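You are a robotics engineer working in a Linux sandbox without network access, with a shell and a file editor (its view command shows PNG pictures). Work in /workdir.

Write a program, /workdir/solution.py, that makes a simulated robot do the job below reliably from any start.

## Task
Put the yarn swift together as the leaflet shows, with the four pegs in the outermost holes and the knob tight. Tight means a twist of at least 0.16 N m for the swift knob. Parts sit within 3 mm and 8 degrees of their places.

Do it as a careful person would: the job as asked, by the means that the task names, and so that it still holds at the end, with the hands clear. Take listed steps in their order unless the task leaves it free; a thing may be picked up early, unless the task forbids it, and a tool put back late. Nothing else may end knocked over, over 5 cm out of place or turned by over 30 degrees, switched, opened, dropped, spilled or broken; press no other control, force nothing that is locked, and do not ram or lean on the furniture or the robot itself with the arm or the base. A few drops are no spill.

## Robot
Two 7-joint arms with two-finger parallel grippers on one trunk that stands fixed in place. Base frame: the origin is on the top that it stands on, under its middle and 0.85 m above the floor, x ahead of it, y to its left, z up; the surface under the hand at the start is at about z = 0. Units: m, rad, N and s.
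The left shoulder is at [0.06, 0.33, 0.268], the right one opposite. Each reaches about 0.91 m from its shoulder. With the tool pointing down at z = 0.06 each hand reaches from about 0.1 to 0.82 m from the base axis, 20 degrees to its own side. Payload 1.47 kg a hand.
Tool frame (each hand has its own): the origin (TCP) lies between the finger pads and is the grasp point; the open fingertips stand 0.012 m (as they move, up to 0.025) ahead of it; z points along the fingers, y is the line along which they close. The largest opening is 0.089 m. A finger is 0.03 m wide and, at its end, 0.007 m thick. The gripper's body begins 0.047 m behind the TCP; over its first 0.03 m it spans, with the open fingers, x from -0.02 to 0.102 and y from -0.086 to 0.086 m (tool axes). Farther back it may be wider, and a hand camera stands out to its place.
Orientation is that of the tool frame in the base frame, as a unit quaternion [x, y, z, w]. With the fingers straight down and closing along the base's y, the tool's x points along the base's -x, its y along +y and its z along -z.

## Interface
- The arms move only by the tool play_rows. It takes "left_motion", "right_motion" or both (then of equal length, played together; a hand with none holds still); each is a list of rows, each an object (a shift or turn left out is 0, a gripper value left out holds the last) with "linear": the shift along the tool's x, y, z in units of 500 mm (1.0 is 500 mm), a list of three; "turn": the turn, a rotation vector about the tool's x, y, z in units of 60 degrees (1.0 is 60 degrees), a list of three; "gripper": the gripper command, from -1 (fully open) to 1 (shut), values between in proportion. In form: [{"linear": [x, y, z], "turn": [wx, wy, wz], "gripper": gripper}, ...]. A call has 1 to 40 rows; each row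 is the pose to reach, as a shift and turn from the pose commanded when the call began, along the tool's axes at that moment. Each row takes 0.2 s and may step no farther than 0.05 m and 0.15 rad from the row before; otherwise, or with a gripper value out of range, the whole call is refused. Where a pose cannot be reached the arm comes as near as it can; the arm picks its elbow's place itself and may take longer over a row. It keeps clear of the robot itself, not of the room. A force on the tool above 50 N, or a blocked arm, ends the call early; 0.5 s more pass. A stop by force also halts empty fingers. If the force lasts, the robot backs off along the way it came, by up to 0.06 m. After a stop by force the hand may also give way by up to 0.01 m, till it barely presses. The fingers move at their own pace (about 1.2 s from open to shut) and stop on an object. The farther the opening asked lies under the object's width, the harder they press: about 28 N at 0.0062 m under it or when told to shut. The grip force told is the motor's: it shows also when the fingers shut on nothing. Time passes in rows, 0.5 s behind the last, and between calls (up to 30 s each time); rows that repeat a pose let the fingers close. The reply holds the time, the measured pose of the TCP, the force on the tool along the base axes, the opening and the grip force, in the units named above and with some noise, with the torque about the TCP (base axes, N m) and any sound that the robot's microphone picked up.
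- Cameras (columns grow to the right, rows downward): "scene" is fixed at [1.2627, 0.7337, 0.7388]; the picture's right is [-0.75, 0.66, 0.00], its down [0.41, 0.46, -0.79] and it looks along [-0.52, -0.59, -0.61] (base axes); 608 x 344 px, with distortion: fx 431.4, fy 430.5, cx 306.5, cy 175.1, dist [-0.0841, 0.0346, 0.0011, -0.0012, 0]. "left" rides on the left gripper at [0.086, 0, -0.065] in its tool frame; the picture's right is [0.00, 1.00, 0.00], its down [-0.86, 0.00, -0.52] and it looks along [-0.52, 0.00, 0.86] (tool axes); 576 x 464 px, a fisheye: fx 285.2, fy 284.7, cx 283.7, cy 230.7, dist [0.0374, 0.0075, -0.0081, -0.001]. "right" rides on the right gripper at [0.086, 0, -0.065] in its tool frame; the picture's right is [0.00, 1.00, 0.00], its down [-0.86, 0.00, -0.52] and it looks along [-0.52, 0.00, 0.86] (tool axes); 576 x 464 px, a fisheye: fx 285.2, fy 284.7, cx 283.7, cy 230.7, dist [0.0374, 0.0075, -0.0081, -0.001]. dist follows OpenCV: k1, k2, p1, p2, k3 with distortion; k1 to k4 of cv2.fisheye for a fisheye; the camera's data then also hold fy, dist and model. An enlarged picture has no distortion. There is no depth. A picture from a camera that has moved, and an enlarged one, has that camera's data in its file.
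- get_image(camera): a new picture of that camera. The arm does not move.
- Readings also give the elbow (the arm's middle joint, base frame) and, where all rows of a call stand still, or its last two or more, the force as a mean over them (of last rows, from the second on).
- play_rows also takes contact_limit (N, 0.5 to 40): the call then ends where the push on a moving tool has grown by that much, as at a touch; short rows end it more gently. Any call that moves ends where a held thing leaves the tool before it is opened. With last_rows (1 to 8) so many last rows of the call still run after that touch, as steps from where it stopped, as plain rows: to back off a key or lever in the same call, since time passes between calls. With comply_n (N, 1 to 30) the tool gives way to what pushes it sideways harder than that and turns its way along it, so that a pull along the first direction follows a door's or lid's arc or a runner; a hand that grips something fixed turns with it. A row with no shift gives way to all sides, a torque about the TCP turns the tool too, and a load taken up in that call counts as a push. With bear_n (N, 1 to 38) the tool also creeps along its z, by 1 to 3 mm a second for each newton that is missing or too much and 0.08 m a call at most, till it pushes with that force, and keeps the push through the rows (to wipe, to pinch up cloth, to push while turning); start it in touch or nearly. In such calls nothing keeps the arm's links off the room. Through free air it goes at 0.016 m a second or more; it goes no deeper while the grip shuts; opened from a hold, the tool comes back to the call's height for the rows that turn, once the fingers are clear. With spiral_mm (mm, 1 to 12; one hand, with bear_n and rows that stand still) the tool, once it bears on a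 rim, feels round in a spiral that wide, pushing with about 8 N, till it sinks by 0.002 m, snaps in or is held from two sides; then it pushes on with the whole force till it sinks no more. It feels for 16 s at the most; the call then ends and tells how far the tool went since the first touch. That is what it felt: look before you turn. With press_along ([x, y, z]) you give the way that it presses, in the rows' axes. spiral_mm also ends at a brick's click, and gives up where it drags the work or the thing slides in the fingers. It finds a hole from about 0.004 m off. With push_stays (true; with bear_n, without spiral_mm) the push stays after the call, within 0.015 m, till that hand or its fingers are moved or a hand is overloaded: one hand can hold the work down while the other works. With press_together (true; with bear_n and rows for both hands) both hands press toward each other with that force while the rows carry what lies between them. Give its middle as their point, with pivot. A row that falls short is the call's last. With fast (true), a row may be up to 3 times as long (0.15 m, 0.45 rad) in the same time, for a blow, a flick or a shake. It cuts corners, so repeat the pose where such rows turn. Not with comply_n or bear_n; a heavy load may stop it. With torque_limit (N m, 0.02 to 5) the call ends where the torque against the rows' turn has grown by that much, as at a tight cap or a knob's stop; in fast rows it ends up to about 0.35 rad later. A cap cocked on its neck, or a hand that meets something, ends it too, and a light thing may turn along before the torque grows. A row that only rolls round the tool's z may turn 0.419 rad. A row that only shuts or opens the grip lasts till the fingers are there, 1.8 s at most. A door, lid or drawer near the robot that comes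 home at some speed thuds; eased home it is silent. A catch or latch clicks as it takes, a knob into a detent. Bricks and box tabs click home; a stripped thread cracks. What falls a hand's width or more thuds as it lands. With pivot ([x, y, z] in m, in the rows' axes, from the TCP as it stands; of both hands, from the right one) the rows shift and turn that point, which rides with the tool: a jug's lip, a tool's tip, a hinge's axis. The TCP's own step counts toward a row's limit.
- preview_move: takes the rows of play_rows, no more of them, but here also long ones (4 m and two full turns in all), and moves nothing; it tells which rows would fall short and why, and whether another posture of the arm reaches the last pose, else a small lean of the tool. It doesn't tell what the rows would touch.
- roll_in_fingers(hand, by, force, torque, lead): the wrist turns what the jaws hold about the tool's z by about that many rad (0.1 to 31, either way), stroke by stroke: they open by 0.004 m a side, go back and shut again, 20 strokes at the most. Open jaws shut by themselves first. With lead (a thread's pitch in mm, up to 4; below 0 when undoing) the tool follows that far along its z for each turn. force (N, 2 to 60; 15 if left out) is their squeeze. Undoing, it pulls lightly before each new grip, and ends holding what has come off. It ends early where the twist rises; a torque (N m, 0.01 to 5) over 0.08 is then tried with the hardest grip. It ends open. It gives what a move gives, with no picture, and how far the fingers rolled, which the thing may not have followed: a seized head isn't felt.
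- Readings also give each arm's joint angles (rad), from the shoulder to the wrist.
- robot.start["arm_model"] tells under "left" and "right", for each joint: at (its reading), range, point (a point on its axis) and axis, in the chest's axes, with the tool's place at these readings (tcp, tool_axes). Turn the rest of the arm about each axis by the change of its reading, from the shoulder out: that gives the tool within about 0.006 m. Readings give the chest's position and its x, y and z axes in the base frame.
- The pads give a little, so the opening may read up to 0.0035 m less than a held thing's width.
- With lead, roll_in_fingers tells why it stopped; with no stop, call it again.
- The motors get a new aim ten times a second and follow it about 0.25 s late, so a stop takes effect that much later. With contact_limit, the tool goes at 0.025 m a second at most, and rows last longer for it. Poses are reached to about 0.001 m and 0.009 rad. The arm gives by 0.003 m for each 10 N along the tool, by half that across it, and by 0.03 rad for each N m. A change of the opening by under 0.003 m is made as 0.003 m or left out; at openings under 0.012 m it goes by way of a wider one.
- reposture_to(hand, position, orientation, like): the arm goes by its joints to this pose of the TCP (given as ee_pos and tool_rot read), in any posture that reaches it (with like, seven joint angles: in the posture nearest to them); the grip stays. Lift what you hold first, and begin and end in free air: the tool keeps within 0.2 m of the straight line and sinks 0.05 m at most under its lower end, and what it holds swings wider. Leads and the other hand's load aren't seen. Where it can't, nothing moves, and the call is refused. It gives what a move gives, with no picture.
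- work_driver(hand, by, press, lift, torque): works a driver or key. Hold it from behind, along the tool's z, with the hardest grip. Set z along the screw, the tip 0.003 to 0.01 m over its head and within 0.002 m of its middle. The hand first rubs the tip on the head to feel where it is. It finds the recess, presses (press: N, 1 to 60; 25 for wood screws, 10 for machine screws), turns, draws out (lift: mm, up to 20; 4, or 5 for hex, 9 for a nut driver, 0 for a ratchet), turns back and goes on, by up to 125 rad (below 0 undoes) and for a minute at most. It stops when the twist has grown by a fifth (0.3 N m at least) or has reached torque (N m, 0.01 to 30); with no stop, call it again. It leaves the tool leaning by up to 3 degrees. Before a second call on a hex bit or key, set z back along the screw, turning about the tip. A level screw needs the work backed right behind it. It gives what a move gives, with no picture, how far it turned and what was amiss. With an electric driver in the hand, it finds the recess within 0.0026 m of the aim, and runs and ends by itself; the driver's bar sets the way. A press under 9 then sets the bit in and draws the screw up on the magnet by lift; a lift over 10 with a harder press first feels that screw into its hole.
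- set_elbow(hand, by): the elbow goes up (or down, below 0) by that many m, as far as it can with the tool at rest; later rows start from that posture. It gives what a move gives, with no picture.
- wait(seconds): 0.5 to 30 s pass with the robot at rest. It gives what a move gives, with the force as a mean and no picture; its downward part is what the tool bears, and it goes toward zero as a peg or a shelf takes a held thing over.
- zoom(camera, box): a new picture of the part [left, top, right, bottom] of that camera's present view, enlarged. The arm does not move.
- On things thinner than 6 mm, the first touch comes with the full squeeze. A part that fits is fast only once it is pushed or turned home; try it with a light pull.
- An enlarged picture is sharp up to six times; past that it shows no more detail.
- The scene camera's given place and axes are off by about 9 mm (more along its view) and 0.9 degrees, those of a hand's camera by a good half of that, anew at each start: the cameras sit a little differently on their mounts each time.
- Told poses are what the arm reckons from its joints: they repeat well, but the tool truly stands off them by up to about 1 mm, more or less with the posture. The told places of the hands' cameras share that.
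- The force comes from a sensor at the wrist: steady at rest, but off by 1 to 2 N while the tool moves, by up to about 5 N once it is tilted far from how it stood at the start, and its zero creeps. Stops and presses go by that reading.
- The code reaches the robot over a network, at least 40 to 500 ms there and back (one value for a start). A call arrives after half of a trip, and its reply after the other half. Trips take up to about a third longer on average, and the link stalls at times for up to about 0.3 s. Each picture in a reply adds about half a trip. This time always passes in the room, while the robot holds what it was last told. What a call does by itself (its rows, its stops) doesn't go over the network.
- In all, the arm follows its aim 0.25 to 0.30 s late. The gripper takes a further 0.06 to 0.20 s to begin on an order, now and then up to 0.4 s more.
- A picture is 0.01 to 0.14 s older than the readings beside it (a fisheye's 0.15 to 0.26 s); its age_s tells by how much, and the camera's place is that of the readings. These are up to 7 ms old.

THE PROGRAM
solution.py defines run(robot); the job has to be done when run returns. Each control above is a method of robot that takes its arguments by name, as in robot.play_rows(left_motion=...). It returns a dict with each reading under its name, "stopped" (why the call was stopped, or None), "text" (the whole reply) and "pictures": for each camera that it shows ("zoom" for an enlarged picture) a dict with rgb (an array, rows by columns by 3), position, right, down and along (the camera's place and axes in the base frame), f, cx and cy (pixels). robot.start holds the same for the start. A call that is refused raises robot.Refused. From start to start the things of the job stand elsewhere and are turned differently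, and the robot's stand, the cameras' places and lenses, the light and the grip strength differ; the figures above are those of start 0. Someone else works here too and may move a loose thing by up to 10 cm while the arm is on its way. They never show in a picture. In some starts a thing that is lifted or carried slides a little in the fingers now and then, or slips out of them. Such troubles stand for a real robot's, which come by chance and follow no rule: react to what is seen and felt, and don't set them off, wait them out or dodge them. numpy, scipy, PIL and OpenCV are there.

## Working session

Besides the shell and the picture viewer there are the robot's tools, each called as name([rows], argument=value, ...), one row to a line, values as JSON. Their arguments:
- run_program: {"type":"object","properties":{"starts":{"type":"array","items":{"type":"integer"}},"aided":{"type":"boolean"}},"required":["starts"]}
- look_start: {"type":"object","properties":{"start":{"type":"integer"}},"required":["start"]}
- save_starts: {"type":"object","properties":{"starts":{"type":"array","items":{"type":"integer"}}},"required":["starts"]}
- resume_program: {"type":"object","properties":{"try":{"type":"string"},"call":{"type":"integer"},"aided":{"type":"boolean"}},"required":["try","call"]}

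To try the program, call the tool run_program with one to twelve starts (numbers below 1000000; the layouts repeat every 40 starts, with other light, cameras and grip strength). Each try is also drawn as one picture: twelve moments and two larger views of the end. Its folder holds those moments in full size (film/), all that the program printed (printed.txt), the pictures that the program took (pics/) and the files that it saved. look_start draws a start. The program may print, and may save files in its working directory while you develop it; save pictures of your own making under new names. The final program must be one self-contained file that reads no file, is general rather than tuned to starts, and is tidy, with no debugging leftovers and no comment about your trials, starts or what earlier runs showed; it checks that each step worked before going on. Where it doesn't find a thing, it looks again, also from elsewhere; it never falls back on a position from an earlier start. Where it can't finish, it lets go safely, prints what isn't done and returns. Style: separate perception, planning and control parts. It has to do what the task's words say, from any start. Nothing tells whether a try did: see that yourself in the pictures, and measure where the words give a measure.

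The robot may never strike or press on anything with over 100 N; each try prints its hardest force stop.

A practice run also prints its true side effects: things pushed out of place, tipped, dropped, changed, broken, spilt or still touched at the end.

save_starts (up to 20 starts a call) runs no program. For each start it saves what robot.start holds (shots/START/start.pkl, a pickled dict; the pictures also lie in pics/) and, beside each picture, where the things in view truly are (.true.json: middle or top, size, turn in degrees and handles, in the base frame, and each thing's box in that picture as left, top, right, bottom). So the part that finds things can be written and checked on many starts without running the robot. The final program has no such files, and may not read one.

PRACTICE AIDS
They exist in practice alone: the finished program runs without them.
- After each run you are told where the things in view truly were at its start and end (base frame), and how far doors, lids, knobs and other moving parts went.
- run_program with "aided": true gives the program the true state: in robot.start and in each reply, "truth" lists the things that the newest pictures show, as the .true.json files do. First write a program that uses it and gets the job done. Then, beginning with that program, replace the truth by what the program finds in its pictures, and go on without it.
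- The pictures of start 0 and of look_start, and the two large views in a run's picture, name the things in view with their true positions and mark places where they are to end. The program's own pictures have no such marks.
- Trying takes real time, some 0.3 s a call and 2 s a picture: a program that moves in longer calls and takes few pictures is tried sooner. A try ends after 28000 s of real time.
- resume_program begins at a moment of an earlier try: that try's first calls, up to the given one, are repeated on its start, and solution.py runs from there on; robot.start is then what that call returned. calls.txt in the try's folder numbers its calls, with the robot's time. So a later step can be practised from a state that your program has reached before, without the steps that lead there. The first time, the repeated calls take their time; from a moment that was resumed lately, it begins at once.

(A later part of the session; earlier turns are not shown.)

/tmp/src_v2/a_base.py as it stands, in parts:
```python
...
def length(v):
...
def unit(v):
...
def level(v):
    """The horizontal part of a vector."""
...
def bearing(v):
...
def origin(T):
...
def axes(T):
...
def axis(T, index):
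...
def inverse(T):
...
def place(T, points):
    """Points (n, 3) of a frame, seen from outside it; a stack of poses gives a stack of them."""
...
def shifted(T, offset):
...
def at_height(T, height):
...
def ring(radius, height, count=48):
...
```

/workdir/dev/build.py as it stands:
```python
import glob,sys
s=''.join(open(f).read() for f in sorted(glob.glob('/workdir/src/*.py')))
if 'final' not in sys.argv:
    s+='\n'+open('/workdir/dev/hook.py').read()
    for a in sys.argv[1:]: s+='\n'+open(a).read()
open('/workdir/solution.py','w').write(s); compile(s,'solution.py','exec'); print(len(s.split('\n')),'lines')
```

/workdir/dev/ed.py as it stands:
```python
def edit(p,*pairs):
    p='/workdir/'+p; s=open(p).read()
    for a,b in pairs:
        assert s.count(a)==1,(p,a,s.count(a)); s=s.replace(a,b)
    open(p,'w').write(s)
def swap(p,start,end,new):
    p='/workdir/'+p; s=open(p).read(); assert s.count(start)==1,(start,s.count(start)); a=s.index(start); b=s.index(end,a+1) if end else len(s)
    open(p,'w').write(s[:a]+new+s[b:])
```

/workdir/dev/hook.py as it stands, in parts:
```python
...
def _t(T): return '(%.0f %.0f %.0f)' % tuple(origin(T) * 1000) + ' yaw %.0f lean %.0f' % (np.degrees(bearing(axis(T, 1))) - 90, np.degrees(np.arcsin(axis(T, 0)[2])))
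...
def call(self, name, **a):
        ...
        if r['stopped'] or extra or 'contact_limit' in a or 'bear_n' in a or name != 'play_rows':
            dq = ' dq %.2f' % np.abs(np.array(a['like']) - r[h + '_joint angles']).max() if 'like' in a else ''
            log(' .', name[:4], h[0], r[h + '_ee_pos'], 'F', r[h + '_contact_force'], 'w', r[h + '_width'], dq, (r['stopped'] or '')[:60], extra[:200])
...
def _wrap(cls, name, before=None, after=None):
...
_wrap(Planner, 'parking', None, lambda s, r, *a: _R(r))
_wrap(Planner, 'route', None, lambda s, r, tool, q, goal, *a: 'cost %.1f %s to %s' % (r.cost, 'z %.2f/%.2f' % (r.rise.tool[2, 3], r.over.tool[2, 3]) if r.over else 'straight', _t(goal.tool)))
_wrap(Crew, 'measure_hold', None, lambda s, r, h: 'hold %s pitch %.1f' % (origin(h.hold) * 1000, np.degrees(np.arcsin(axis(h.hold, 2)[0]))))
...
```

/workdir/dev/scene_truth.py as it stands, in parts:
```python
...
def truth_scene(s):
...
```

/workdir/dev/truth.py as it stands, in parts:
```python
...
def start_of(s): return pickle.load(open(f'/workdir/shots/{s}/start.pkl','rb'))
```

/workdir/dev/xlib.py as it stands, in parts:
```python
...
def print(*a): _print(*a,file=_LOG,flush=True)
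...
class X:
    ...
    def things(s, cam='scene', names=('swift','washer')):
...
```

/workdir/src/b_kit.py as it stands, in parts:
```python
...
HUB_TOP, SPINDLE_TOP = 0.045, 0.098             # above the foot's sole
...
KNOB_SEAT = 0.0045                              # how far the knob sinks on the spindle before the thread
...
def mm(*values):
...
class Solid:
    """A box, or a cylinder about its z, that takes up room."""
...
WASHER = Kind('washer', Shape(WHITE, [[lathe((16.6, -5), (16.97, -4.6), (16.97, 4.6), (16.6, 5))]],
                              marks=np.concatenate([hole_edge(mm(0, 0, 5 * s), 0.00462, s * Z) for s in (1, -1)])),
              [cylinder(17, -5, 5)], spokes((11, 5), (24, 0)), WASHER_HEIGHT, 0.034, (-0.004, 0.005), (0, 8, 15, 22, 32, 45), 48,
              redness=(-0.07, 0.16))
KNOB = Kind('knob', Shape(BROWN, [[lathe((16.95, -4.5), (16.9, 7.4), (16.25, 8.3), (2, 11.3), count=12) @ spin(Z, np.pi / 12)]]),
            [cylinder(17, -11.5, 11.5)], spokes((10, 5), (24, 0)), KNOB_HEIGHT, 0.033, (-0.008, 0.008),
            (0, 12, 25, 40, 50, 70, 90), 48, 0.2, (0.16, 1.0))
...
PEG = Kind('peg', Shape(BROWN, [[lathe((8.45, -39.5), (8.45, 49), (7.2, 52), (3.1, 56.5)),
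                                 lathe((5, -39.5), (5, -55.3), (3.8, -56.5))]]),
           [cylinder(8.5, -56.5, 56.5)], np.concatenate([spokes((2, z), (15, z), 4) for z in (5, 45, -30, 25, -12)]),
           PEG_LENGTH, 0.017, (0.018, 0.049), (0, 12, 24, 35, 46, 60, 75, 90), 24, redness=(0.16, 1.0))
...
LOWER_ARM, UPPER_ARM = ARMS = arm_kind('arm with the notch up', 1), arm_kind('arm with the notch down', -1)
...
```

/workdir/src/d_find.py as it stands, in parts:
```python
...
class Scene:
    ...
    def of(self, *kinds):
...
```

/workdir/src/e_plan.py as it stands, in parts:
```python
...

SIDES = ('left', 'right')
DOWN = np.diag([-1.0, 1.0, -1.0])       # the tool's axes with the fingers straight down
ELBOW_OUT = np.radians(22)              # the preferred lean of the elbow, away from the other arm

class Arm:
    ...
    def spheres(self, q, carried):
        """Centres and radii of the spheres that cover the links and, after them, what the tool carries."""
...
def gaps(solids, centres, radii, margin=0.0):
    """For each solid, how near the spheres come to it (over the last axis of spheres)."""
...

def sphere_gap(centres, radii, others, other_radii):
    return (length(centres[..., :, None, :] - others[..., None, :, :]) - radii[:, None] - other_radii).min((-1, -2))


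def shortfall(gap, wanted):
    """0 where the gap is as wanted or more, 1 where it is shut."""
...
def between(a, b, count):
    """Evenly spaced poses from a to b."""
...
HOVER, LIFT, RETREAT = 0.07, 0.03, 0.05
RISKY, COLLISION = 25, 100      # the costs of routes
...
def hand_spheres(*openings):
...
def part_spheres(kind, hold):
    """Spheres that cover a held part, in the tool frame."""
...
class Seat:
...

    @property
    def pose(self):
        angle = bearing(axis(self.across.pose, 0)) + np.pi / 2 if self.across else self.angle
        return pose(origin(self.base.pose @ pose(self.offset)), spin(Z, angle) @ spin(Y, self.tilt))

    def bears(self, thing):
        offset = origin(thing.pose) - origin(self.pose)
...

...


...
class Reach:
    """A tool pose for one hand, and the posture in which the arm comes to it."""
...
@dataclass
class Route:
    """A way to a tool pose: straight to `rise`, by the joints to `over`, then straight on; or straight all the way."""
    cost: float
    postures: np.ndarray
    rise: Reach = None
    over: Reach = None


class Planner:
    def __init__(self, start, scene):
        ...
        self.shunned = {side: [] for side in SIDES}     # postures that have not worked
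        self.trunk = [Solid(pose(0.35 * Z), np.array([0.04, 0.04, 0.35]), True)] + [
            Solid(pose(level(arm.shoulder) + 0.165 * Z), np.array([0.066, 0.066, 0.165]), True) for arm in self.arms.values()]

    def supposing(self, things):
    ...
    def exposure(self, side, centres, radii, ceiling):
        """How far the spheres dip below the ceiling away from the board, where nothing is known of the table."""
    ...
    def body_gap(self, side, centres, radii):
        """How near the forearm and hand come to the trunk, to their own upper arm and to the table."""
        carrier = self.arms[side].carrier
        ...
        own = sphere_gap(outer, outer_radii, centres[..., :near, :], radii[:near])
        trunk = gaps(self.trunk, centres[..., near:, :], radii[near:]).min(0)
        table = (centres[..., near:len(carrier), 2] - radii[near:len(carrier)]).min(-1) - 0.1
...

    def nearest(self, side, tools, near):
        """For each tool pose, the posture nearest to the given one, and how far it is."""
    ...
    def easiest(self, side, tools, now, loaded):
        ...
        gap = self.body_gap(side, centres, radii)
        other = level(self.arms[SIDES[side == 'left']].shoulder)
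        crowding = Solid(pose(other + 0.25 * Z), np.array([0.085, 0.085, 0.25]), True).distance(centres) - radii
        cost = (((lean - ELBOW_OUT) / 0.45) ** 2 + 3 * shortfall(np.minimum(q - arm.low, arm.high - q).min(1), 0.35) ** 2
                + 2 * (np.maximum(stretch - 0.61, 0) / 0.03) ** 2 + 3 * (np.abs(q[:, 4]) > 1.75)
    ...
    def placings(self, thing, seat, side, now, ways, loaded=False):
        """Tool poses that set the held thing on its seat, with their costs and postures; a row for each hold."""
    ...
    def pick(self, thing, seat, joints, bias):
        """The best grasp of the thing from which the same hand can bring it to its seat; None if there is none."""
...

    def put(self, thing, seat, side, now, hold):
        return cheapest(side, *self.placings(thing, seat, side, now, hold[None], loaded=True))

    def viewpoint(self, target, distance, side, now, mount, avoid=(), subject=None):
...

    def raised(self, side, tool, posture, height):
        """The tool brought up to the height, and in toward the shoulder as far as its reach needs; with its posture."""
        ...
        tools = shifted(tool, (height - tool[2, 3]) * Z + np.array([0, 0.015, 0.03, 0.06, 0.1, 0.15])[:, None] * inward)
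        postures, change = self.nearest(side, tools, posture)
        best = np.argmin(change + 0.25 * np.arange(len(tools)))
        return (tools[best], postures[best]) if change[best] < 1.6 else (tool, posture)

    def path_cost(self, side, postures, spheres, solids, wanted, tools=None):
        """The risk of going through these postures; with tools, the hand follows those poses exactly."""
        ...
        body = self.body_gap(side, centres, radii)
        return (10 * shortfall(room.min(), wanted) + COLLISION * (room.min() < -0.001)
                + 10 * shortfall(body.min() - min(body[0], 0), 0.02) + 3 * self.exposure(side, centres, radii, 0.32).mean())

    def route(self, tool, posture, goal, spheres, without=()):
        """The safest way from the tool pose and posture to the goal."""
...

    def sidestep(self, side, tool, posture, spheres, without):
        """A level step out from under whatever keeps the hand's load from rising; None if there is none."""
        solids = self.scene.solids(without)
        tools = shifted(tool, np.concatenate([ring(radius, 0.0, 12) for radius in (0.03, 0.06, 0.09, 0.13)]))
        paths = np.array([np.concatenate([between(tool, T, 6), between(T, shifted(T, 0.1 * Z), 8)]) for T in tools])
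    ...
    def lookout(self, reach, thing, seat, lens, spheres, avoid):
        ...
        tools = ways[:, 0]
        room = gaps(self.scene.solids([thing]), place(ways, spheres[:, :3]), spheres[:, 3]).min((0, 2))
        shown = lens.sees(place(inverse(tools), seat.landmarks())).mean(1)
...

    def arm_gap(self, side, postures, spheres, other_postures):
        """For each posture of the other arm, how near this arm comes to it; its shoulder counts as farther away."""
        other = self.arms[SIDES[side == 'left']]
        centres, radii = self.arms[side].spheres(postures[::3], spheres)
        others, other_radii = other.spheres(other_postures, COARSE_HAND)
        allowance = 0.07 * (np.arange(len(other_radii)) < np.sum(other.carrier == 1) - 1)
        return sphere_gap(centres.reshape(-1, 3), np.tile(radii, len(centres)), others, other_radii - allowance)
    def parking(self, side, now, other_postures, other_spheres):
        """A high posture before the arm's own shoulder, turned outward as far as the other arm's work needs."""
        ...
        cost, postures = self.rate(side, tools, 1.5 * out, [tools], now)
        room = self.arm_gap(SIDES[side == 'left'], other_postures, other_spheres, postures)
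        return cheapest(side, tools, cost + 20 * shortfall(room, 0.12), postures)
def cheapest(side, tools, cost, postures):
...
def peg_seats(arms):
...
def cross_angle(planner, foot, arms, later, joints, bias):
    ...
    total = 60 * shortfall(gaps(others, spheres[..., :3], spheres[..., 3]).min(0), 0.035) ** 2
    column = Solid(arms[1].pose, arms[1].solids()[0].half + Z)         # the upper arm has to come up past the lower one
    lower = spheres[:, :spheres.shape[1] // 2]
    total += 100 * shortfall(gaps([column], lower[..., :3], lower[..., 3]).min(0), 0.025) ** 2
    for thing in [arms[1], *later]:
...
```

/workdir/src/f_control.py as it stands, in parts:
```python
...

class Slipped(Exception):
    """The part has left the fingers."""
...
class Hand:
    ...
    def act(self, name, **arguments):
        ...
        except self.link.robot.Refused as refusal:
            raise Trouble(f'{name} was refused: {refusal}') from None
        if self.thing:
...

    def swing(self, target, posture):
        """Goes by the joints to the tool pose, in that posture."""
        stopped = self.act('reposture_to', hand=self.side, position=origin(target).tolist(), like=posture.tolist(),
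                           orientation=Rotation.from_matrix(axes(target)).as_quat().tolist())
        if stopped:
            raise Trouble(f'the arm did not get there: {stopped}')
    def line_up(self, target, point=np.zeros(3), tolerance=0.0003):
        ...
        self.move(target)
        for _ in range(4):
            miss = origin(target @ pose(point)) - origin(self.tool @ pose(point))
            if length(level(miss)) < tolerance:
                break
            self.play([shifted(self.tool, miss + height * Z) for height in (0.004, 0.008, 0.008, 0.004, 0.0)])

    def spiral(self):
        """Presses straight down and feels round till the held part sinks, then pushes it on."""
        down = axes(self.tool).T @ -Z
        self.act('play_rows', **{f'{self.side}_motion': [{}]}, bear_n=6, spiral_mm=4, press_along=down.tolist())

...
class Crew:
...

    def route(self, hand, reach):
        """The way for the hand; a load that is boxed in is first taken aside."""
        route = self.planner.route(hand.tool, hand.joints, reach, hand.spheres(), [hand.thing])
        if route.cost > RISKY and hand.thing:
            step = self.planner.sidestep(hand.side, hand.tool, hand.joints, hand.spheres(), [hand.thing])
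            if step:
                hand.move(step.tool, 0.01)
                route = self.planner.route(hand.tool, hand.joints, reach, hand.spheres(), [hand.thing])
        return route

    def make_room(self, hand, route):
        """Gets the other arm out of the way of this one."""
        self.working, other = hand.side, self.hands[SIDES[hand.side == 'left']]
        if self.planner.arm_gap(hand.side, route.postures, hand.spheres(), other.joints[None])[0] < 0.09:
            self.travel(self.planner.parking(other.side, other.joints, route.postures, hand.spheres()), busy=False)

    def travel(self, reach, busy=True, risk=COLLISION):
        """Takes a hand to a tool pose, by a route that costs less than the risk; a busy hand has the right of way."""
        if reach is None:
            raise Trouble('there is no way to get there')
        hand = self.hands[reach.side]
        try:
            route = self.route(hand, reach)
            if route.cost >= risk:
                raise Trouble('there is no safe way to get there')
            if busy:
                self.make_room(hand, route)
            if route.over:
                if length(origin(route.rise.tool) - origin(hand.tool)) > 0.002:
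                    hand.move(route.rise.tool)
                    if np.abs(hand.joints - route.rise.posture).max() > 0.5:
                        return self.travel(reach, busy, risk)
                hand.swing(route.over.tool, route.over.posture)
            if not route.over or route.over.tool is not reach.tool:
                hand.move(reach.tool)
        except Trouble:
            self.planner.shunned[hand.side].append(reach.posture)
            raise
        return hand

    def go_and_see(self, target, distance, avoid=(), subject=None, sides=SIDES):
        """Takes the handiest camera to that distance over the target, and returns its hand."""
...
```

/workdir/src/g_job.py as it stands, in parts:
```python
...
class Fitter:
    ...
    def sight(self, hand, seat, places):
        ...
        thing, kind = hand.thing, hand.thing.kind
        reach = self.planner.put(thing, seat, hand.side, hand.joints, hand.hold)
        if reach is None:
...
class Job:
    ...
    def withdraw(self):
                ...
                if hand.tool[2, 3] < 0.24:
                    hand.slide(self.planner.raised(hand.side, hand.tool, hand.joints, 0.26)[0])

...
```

```bash
cd /workdir && cat > /tmp/p1.py <<'EOF'
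exec(open('/workdir/dev/ed.py').read())
swap('src/e_plan.py','class Route:','class Planner:','''class Route:
    """A way to a tool pose: straight to the first stop, by the joints to the others, and straight on to the end."""
    cost: float
    postures: np.ndarray
    stops: tuple = ()


''')
edit('src/e_plan.py',
('''        self.trunk = [Solid(pose(0.35 * Z), np.array([0.04, 0.04, 0.35]), True)] + [
            Solid(pose(level(arm.shoulder) + 0.165 * Z), np.array([0.066, 0.066, 0.165]), True) for arm in self.arms.values()]
''','''        self.trunk = [column(np.zeros(3), 0.04, 0.0, 0.7)]
        self.trunk += [column(arm.shoulder, 0.066, 0.0, 0.33) for arm in self.arms.values()]
        self.neighbour = {side: column(self.arms[OTHER[side]].shoulder, 0.09, 0.2, 0.6) for side in SIDES}
'''),
('''        other = level(self.arms[SIDES[side == 'left']].shoulder)
        crowding = Solid(pose(other + 0.25 * Z), np.array([0.085, 0.085, 0.25]), True).distance(centres) - radii
''','''        crowding = self.neighbour[side].distance(centres) - radii
'''),
('''        """How near the forearm and hand come to the trunk, to their own upper arm and to the table."""''',
 '''        """How near the forearm and hand come to the trunk, to both upper arms and to the table."""'''),
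('''gaps(self.trunk, centres[..., near:, :], radii[near:]).min(0)''','''gaps([*self.trunk, self.neighbour[side]], centres[..., near:, :], radii[near:]).min(0)'''),
('''SIDES = ('left', 'right')
''','''SIDES = ('left', 'right')
OTHER = {'left': 'right', 'right': 'left'}
'''),
('''def sphere_gap(''','''def column(point, radius, bottom, top):
    """An upright round solid through the point."""
    return Solid(pose(level(point) + (bottom + top) / 2 * Z), np.array([radius, radius, (top - bottom) / 2]), True)


def sphere_gap('''),
("other = self.arms[SIDES[side == 'left']]","other = self.arms[OTHER[side]]"),
("self.arm_gap(SIDES[side == 'left'], other_postures","self.arm_gap(OTHER[side], other_postures"),
('''    def put(self, thing, seat, side, now, hold):
        return cheapest(side, *self.placings(thing, seat, side, now, hold[None], loaded=True))
''','''    def put(self, thing, seat, start, hold, spheres):
        """The best way to set the held thing on its seat; for a long part the room that it sweeps counts too."""
        (tools,), (cost,), (postures,) = self.placings(thing, seat, start.side, start.posture, hold[None], loaded=True)
        for i in np.flatnonzero(np.isfinite(cost)) if thing.kind in ARMS else ():
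            over = Reach(start.side, shifted(tools[i], (seat.depth + 0.02) * Z), postures[i])
            cost[i] += min(self.route(start, over, spheres, [thing]).cost, RISKY)
        return cheapest(start.side, tools, cost, postures)
'''),
('''    column = Solid(arms[1].pose, arms[1].solids()[0].half + Z)         # the upper arm has to come up past the lower one
''','''    shaft = Solid(arms[1].pose, arms[1].solids()[0].half + Z)   # the upper arm has to come up past the lower one
'''),
("gaps([column], lower[..., :3]","gaps([shaft], lower[..., :3]"),
)
swap('src/e_plan.py','    def raised(self','    def path_cost','''    def raised(self, reach, height):
        """The tool brought up to the height, and in toward the shoulder as far as the arm's length needs."""
        if reach.tool[2, 3] >= height:
            return reach
        inward = unit(level(self.arms[reach.side].shoulder - origin(reach.tool)))
        tools = shifted(at_height(reach.tool, height), mm(0, 15, 30, 60, 100, 150)[:, None] * inward)
        postures, change = self.nearest(reach.side, tools, reach.posture)
        best = np.argmin(change + 0.25 * np.arange(len(tools)))
        return Reach(reach.side, tools[best], postures[best]) if change[best] < 1.6 else reach

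    def advanced(self, reach, distance):
        """The tool taken ahead, away from the robot's body, if the arm gets there."""
        tool = shifted(reach.tool, distance * X)
        (posture,), (change,) = self.nearest(reach.side, tool[None], reach.posture)
        return Reach(reach.side, tool, posture) if change < 1.6 else reach

''')
edit('src/e_plan.py',
('''        return (10 * shortfall(room.min(), wanted) + COLLISION * (room.min() < -0.001)
                + 10 * shortfall(body.min() - min(body[0], 0), 0.02) + 3 * self.exposure(side, centres, radii, 0.32).mean())
''','''        body = body.min() - min(body[0], 0)
        return (10 * shortfall(room.min(), wanted) + 10 * shortfall(body, 0.02)
                + COLLISION * (room.min() < -0.001 or body < -0.015) + 3 * self.exposure(side, centres, radii, 0.32).mean())
'''))
swap('src/e_plan.py','    def route(self','    def sidestep','''    def straight(self, start, goal, spheres, solids, wanted):
        """The route along the straight line."""
        postures = np.linspace(start.posture, goal.posture, 10)
        tools = between(start.tool, goal.tool, len(postures))
        return Route(self.path_cost(goal.side, postures, spheres, solids, wanted, tools), postures)

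    def by_stops(self, start, stops, goal, spheres, solids):
        """The route through these stops; the higher and the longer, the more it costs."""
        first, last = (self.straight(a, b, spheres, solids, 0.003) for a, b in ((start, stops[0]), (stops[-1], goal)))
        swings = np.concatenate([np.linspace(a.posture, b.posture, 8 + int(8 * np.abs(b.posture - a.posture).max()))
                                 for a, b in itertools.pairwise(stops)])
        cost = self.path_cost(goal.side, swings, spheres, solids, 0.03) + 0.3 * (first.cost + last.cost)
        way = np.concatenate([first.postures, swings, last.postures])
        return Route(cost + 2.5 * (stops[0].tool[2, 3] + stops[-1].tool[2, 3]) + 0.5 * (len(stops) - 2), way, stops)

    def route(self, start, goal, spheres, without=()):
        """The safest way from one reach to another: straight, over some height, or well ahead of the robot's body."""
        solids = self.scene.solids(without)
        arches = [(self.raised(start, height), self.raised(goal, height)) for height in mm(0, 170, 210, 250, 300, 360)]
        found = [self.by_stops(start, stops, goal, spheres, solids) for stops in arches]
        if length(origin(goal.tool) - origin(start.tool)) < 0.15 and np.abs(goal.posture - start.posture).max() < 0.6:
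            found.append(self.straight(start, goal, spheres, solids, 0.008))
        if min(route.cost for route in found) > 4:
            for (up, over), distance in itertools.product(arches[1:4], (0.08, 0.16)):
                stops = up, self.advanced(up, distance), self.advanced(over, distance), over
                found.append(self.by_stops(start, stops, goal, spheres, solids))
        return min(found, key=lambda route: route.cost)

''')
edit('src/e_plan.py',
('''    def sidestep(self, side, tool, posture, spheres, without):''','''    def sidestep(self, start, spheres, without):'''),
('''        solids = self.scene.solids(without)
        tools = shifted(tool, np.concatenate([ring(radius, 0.0, 12) for radius in (0.03''','''        solids, tool = self.scene.solids(without), start.tool
        tools = shifted(tool, np.concatenate([ring(radius, 0.0, 12) for radius in (0.03'''),
('''        postures, change = self.nearest(side, tools, posture)
        return cheapest(side, tools, np.where((room[:, 1:]''','''        postures, change = self.nearest(start.side, tools, start.posture)
        return cheapest(start.side, tools, np.where((room[:, 1:]'''),
('''        room = gaps(self.scene.solids([thing]), place(ways, spheres[:, :3]), spheres[:, 3]).min((0, 2))''',
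 '''        room = gaps(self.scene.solids([thing]) + self.trunk, place(ways, spheres[:, :3]), spheres[:, 3]).min((0, 2))'''),
)
edit('src/f_control.py',
('''class Slipped(Exception):''','''class Refusal(Trouble):
    """The robot has refused a move."""


class Slipped(Exception):'''),
("raise Trouble(f'{name} was refused: {refusal}') from None","raise Refusal(f'{name} was refused: {refusal}') from None"),
('''    @property
    def opening(self):''','''    @property
    def reach(self):
        return Reach(self.side, self.tool, self.joints)

    @property
    def opening(self):'''),
('''    def swing(self, target, posture):
        """Goes by the joints to the tool pose, in that posture."""
        stopped = self.act('reposture_to', hand=self.side, position=origin(target).tolist(), like=posture.tolist(),
                           orientation=Rotation.from_matrix(axes(target)).as_quat().tolist())
''','''    def swing(self, reach):
        """Goes by the joints to the tool pose, in that posture."""
        turn = Rotation.from_matrix(axes(reach.tool)).as_quat()
        stopped = self.act('reposture_to', hand=self.side, position=origin(reach.tool).tolist(),
                           orientation=turn.tolist(), like=reach.posture.tolist())
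'''),
)
swap('src/f_control.py','    def route(self, hand, reach):','    def go_and_see','''    def route(self, hand, reach):
        """The way for the hand; a load that is boxed in is first taken aside."""
        route = self.planner.route(hand.reach, reach, hand.spheres(), [hand.thing])
        if route.cost > RISKY and hand.thing:
            step = self.planner.sidestep(hand.reach, hand.spheres(), [hand.thing])
            if step:
                hand.move(step.tool, 0.01)
                route = self.planner.route(hand.reach, reach, hand.spheres(), [hand.thing])
        return route

    def make_room(self, hand, route):
        """Gets the other arm out of the way of this one."""
        self.working, other = hand.side, self.hands[OTHER[hand.side]]
        if self.planner.arm_gap(hand.side, route.postures, hand.spheres(), other.joints[None])[0] < 0.09:
            self.travel(self.planner.parking(other.side, other.joints, route.postures, hand.spheres()), busy=False)
        if self.planner.arm_gap(hand.side, route.postures, hand.spheres(), other.joints[None], 0.0)[0] < 0:
            raise Trouble('the other arm is in the way')

    def swing(self, hand, reach, splits=2):
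        """Takes the hand by its joints to the reach; a way that the robot refuses as a whole is gone in halves."""
        try:
            hand.swing(reach)
        except Refusal:
            if not splits:
                raise
            halfway = (hand.joints + reach.posture) / 2
            for stop in (Reach(hand.side, self.planner.arms[hand.side].tool(halfway), halfway), reach):
                self.swing(hand, stop, splits - 1)

    def follow(self, hand, route, reach):
        """Goes along the route; False if the arm has to plan anew, since it has risen in another posture."""
        if route.stops:
            rise, *others = route.stops
            if length(origin(rise.tool) - origin(hand.tool)) > 0.002:
                hand.move(rise.tool)
                if np.abs(hand.joints - rise.posture).max() > 0.5:
                    return False
            for stop in others:
                self.swing(hand, stop)
        if not route.stops or route.stops[-1] is not reach:
            hand.move(reach.tool)
        return True

    def travel(self, reach, busy=True, risk=COLLISION):
        """Takes a hand to a tool pose, by a route that costs less than the risk; a busy hand has the right of way."""
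        if reach is None:
            raise Trouble('there is no way to get there')
        hand = self.hands[reach.side]
        try:
            while True:
                route = self.route(hand, reach)
                if route.cost >= risk:
                    raise Trouble('there is no safe way to get there')
                if busy:
                    self.make_room(hand, route)
                if self.follow(hand, route, reach):
                    return hand
        except Trouble:
            self.planner.shunned[hand.side].append(reach.posture)
            raise

''')
edit('src/e_plan.py',
('''    def arm_gap(self, side, postures, spheres, other_postures):
        """For each posture of the other arm, how near this arm comes to it; its shoulder counts as farther away."""''',
'''    def arm_gap(self, side, postures, spheres, other_postures, leeway=0.07):
        """For each posture of the other arm, how near this arm comes to it; its shoulder gets some leeway."""'''),
("allowance = 0.07 * (np.arange","allowance = leeway * (np.arange"),
("self.arms[side].spheres(postures[::3], spheres)","self.arms[side].spheres(postures[::2], spheres)"))
edit('src/g_job.py',
("self.planner.put(thing, seat, hand.side, hand.joints, hand.hold)","self.planner.put(thing, seat, hand.reach, hand.hold, hand.spheres())"),
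("self.planner.raised(hand.side, hand.tool, hand.joints, 0.26)[0]","self.planner.raised(hand.reach, 0.26).tool"))
edit('dev/hook.py',
("""_wrap(Planner, 'route', None, lambda s, r, tool, q, goal, *a: 'cost %.1f %s to %s' % (r.cost, 'z %.2f/%.2f' % (r.rise.tool[2, 3], r.over.tool[2, 3]) if r.over else 'straight', _t(goal.tool)))""",
 """_wrap(Crew, 'route', None, lambda s, r, h, goal: 'cost %.1f %s to %s' % (r.cost, 'z ' + '/'.join('%.2f' % x.tool[2, 3] for x in r.stops) if r.stops else 'straight', _t(goal.tool)))"""))
EOF
python3 /tmp/p1.py && grep -n "def at_height" -A4 src/*.py; grep -n "def mm" -A3 src/*.py; python3 dev/build.py
cat > /tmp/t7.py <<'EOF'
exec(open('/workdir/dev/scene_truth.py').read())
import sys
for s in map(int,sys.argv[1:]):
    st=start_of(s); sc=truth_scene(s); P=Planner(st,sc); J={h:np.array(st[h+'_joint angles']) for h in SIDES}; bias={'left':0,'right':3} if s not in B else {'left':3,'right':0}
    foot=sc.things[0]; of=lambda k:[t for t in sc.things if t.kind is k]; arms=of(LOWER_ARM)+of(UPPER_ARM); W=sorted(of(WASHER),key=lambda t:length(origin(t.pose)-origin(foot.pose)))
    t0=time.time(); a=cross_angle(P,foot,arms,W[1:]+of(KNOB)+of(PEG),J,bias); print(s,'angle',np.degrees(a),time.time()-t0)
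    def do(t,g,b=bias,keep=False):
        t0=time.time(); r=P.pick(t,g,J,b)
        if r is None: print(t.kind.name,origin(t.pose),'NONE'); t.pose=g.pose; return
        hold=inverse(r.tool)@t.pose; S=np.concatenate([hand_spheres(t.kind.width),part_spheres(t.kind,hold)]); start=Reach(r.side,shifted(r.tool,LIFT*Z),r.posture)
        p=P.put(t,g,start,hold,S); t1=time.time()
        w=p and P.route(start,Reach(r.side,shifted(p.tool,(g.depth+0.02)*Z),p.posture),S,[t])
        d=lambda T:'yaw %4.0f tilt %3.0f'%(np.degrees(bearing(-axis(T,0))),np.degrees(np.arcsin(axis(T,0)[2])))
        print('%-8s'%t.kind.name[-8:],origin(t.pose)[:2],r.side,'%.1f'%r.cost,d(r.tool),'->',p and (d(p.tool),'%.1f'%p.cost),'%.1fs'%(t1-t0), w and ('route %.1f'%w.cost,[round(float(x.tool[2,3]),2) for x in w.stops]),'%.1fs'%(time.time()-t1))
        if not keep: t.pose=g.pose
    do(W[0],spindle_seat(foot,WASHER,HUB_TOP))
    for t,g in ((arms[0],lower_arm_seat(foot,a)),(arms[1],upper_arm_seat(foot,arms[0]))):
        if s in B: do(t,g,{'left':0,'right':30},True)
        do(t,g)
    if len(sys.argv)>3: continue
    do(W[1],spindle_seat(foot,WASHER,.075)); do(of(KNOB)[0],spindle_seat(foot,KNOB,SPINDLE_TOP-KNOB_SEAT))
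    G=peg_seats(arms); S=P.arms['left'].shoulder
    for t,g in zip(sorted(of(PEG),key=lambda t:length(origin(t.pose)-S)),sorted(G,key=lambda g:length(origin(g.pose)-S))): do(t,g)
EOF
python3 /tmp/t7.py 3 4 6 12 0
```

```text
src/a_base.py:119:def at_height(T, height):
src/a_base.py-120-    return shifted(T, (height - T[2, 3]) * Z)
src/a_base.py-121-
src/a_base.py-122-
src/a_base.py-123-def nudged(T, change, along=AXES):
src/b_kit.py:26:def mm(*values):
src/b_kit.py-27-    return np.array(values[0] if len(values) == 1 else values, float) / 1000
src/b_kit.py-28-
src/b_kit.py-29-
2339 lines
3 angle 172.5 14.126684188842773
washer   [ 0.27 -0.15] right 6.9 yaw  158 tilt -15 -> ('yaw  163 tilt -15', '2.3') 7.1s ('route 1.0', [0.17, 0.17]) 0.1s
notch up [ 0.19 -0.23] left 8.0 yaw  -45 tilt   8 -> ('yaw   -8 tilt   8', '10.5') 0.8s ('route 8.5', [0.21, 0.21]) 0.2s
notch up [ 0.19 -0.23] right 10.8 yaw  135 tilt  -8 -> ('yaw  172 tilt  -8', '6.5') 0.4s ('route 1.1', [0.21, 0.21]) 0.1s
tch down [ 0.29 -0.42] left 15.4 yaw  135 tilt  15 -> ('yaw   82 tilt  15', '4.4') 0.3s ('route 1.5', [0.25, 0.25]) 0.1s
tch down [ 0.29 -0.42] right 7.4 yaw  135 tilt -15 -> ('yaw  -98 tilt -15', '5.7') 0.4s ('route 2.7', [0.21, 0.21, 0.21, 0.21]) 0.2s
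4 angle 172.5 17.653735876083374
washer   [ 0.28 -0.15] right 6.1 yaw  158 tilt  -8 -> ('yaw  165 tilt  -8', '2.0') 8.2s ('route 1.0', [0.17, 0.17]) 0.1s
notch up [ 0.19 -0.23] left 8.1 yaw  -45 tilt   8 -> ('yaw   -8 tilt   8', '10.5') 0.5s ('route 8.5', [0.21, 0.21]) 0.2s
notch up [ 0.19 -0.23] right 10.6 yaw  -45 tilt   0 -> ('yaw   -8 tilt   0', '6.2') 0.5s ('route 0.9', [0.17, 0.17]) 0.1s
tch down [ 0.29 -0.42] left 15.4 yaw  -45 tilt -15 -> ('yaw  -98 tilt -15', '13.1') 0.5s ('route 9.2', [0.25, 0.25, 0.25, 0.25]) 0.3s
tch down [ 0.29 -0.42] right 7.4 yaw  135 tilt -15 -> ('yaw  -98 tilt -15', '5.7') 0.4s ('route 2.7', [0.21, 0.21, 0.21, 0.21]) 0.2s
6 angle 172.5 17.29026699066162
washer   [ 0.28 -0.15] right 6.2 yaw  158 tilt  -8 -> ('yaw  165 tilt  -8', '2.0') 14.2s ('route 1.0', [0.17, 0.17]) 0.1s
notch up [ 0.19 -0.23] left 8.1 yaw  -45 tilt   8 -> ('yaw   -8 tilt   8', '10.6') 0.7s ('route 8.6', [0.21, 0.21]) 0.3s
notch up [ 0.19 -0.23] right 10.7 yaw  -45 tilt   0 -> ('yaw   -8 tilt   0', '6.2') 0.5s ('route 0.9', [0.17, 0.17]) 0.1s
tch down [ 0.29 -0.42] left 15.1 yaw  135 tilt  15 -> ('yaw   82 tilt  15', '4.4') 0.4s ('route 1.5', [0.25, 0.25]) 0.2s
tch down [ 0.29 -0.42] right 7.3 yaw  135 tilt -15 -> ('yaw  -98 tilt -15', '5.7') 0.8s ('route 2.7', [0.21, 0.21, 0.21, 0.21]) 0.3s
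12 angle 172.5 18.64970636367798
washer   [ 0.21 -0.19] left 8.6 yaw -135 tilt   0 -> ('yaw -145 tilt   0', '2.1') 7.2s ('route 0.9', [0.17, 0.17]) 0.1s
notch up [ 0.19 -0.23] left 8.0 yaw  -45 tilt   8 -> ('yaw   -8 tilt   8', '10.6') 0.5s ('route 8.5', [0.21, 0.21]) 0.2s
notch up [ 0.19 -0.23] right 10.7 yaw  -45 tilt   0 -> ('yaw   -8 tilt   0', '6.2') 0.9s ('route 0.9', [0.17, 0.17]) 0.3s
tch down [ 0.29 -0.42] left 15.2 yaw  135 tilt  15 -> ('yaw   82 tilt  15', '4.4') 0.6s ('route 1.5', [0.25, 0.25]) 0.2s
tch down [ 0.29 -0.42] right 7.3 yaw  135 tilt -15 -> ('yaw  -98 tilt -15', '5.7') 0.9s ('route 2.7', [0.21, 0.21, 0.21, 0.21]) 0.2s
0 angle 150.0 12.489514827728271
washer   [0.76 0.18] left 11.5 yaw  180 tilt  22 -> ('yaw -165 tilt  22', '2.3') 1.3s ('route 1.1', [0.21, 0.21]) 0.1s
notch up [0.75 0.28] left 5.9 yaw  180 tilt   0 -> ('yaw  150 tilt   0', '3.3') 0.3s ('route 1.4', [0.21, 0.21]) 0.1s
tch down [0.55 0.34] left 5.5 yaw   -0 tilt   0 -> ('yaw   60 tilt   0', '4.0') 0.3s ('route 1.2', [0.21, 0.21]) 0.1s
```

```bash
cd /workdir && cat > /tmp/p2.py <<'EOF'
exec(open('/workdir/dev/ed.py').read())
edit('src/f_control.py',
('''            while True:
                route = self.route(hand, reach)
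                if route.cost >= risk:
                    raise Trouble('there is no safe way to get there')
                if busy:
                    self.make_room(hand, route)
                if self.follow(hand, route, reach):
                    return hand
        except Trouble:''','''            for _ in range(4):
                route = self.route(hand, reach)
                if route.cost >= risk:
                    break
                if busy:
                    self.make_room(hand, route)
                if self.follow(hand, route, reach):
                    return hand
            raise Trouble('there is no safe way to get there')
        except Trouble:'''))
EOF
python3 /tmp/p2.py; python3 dev/build.py
```

```text
2340 lines
```

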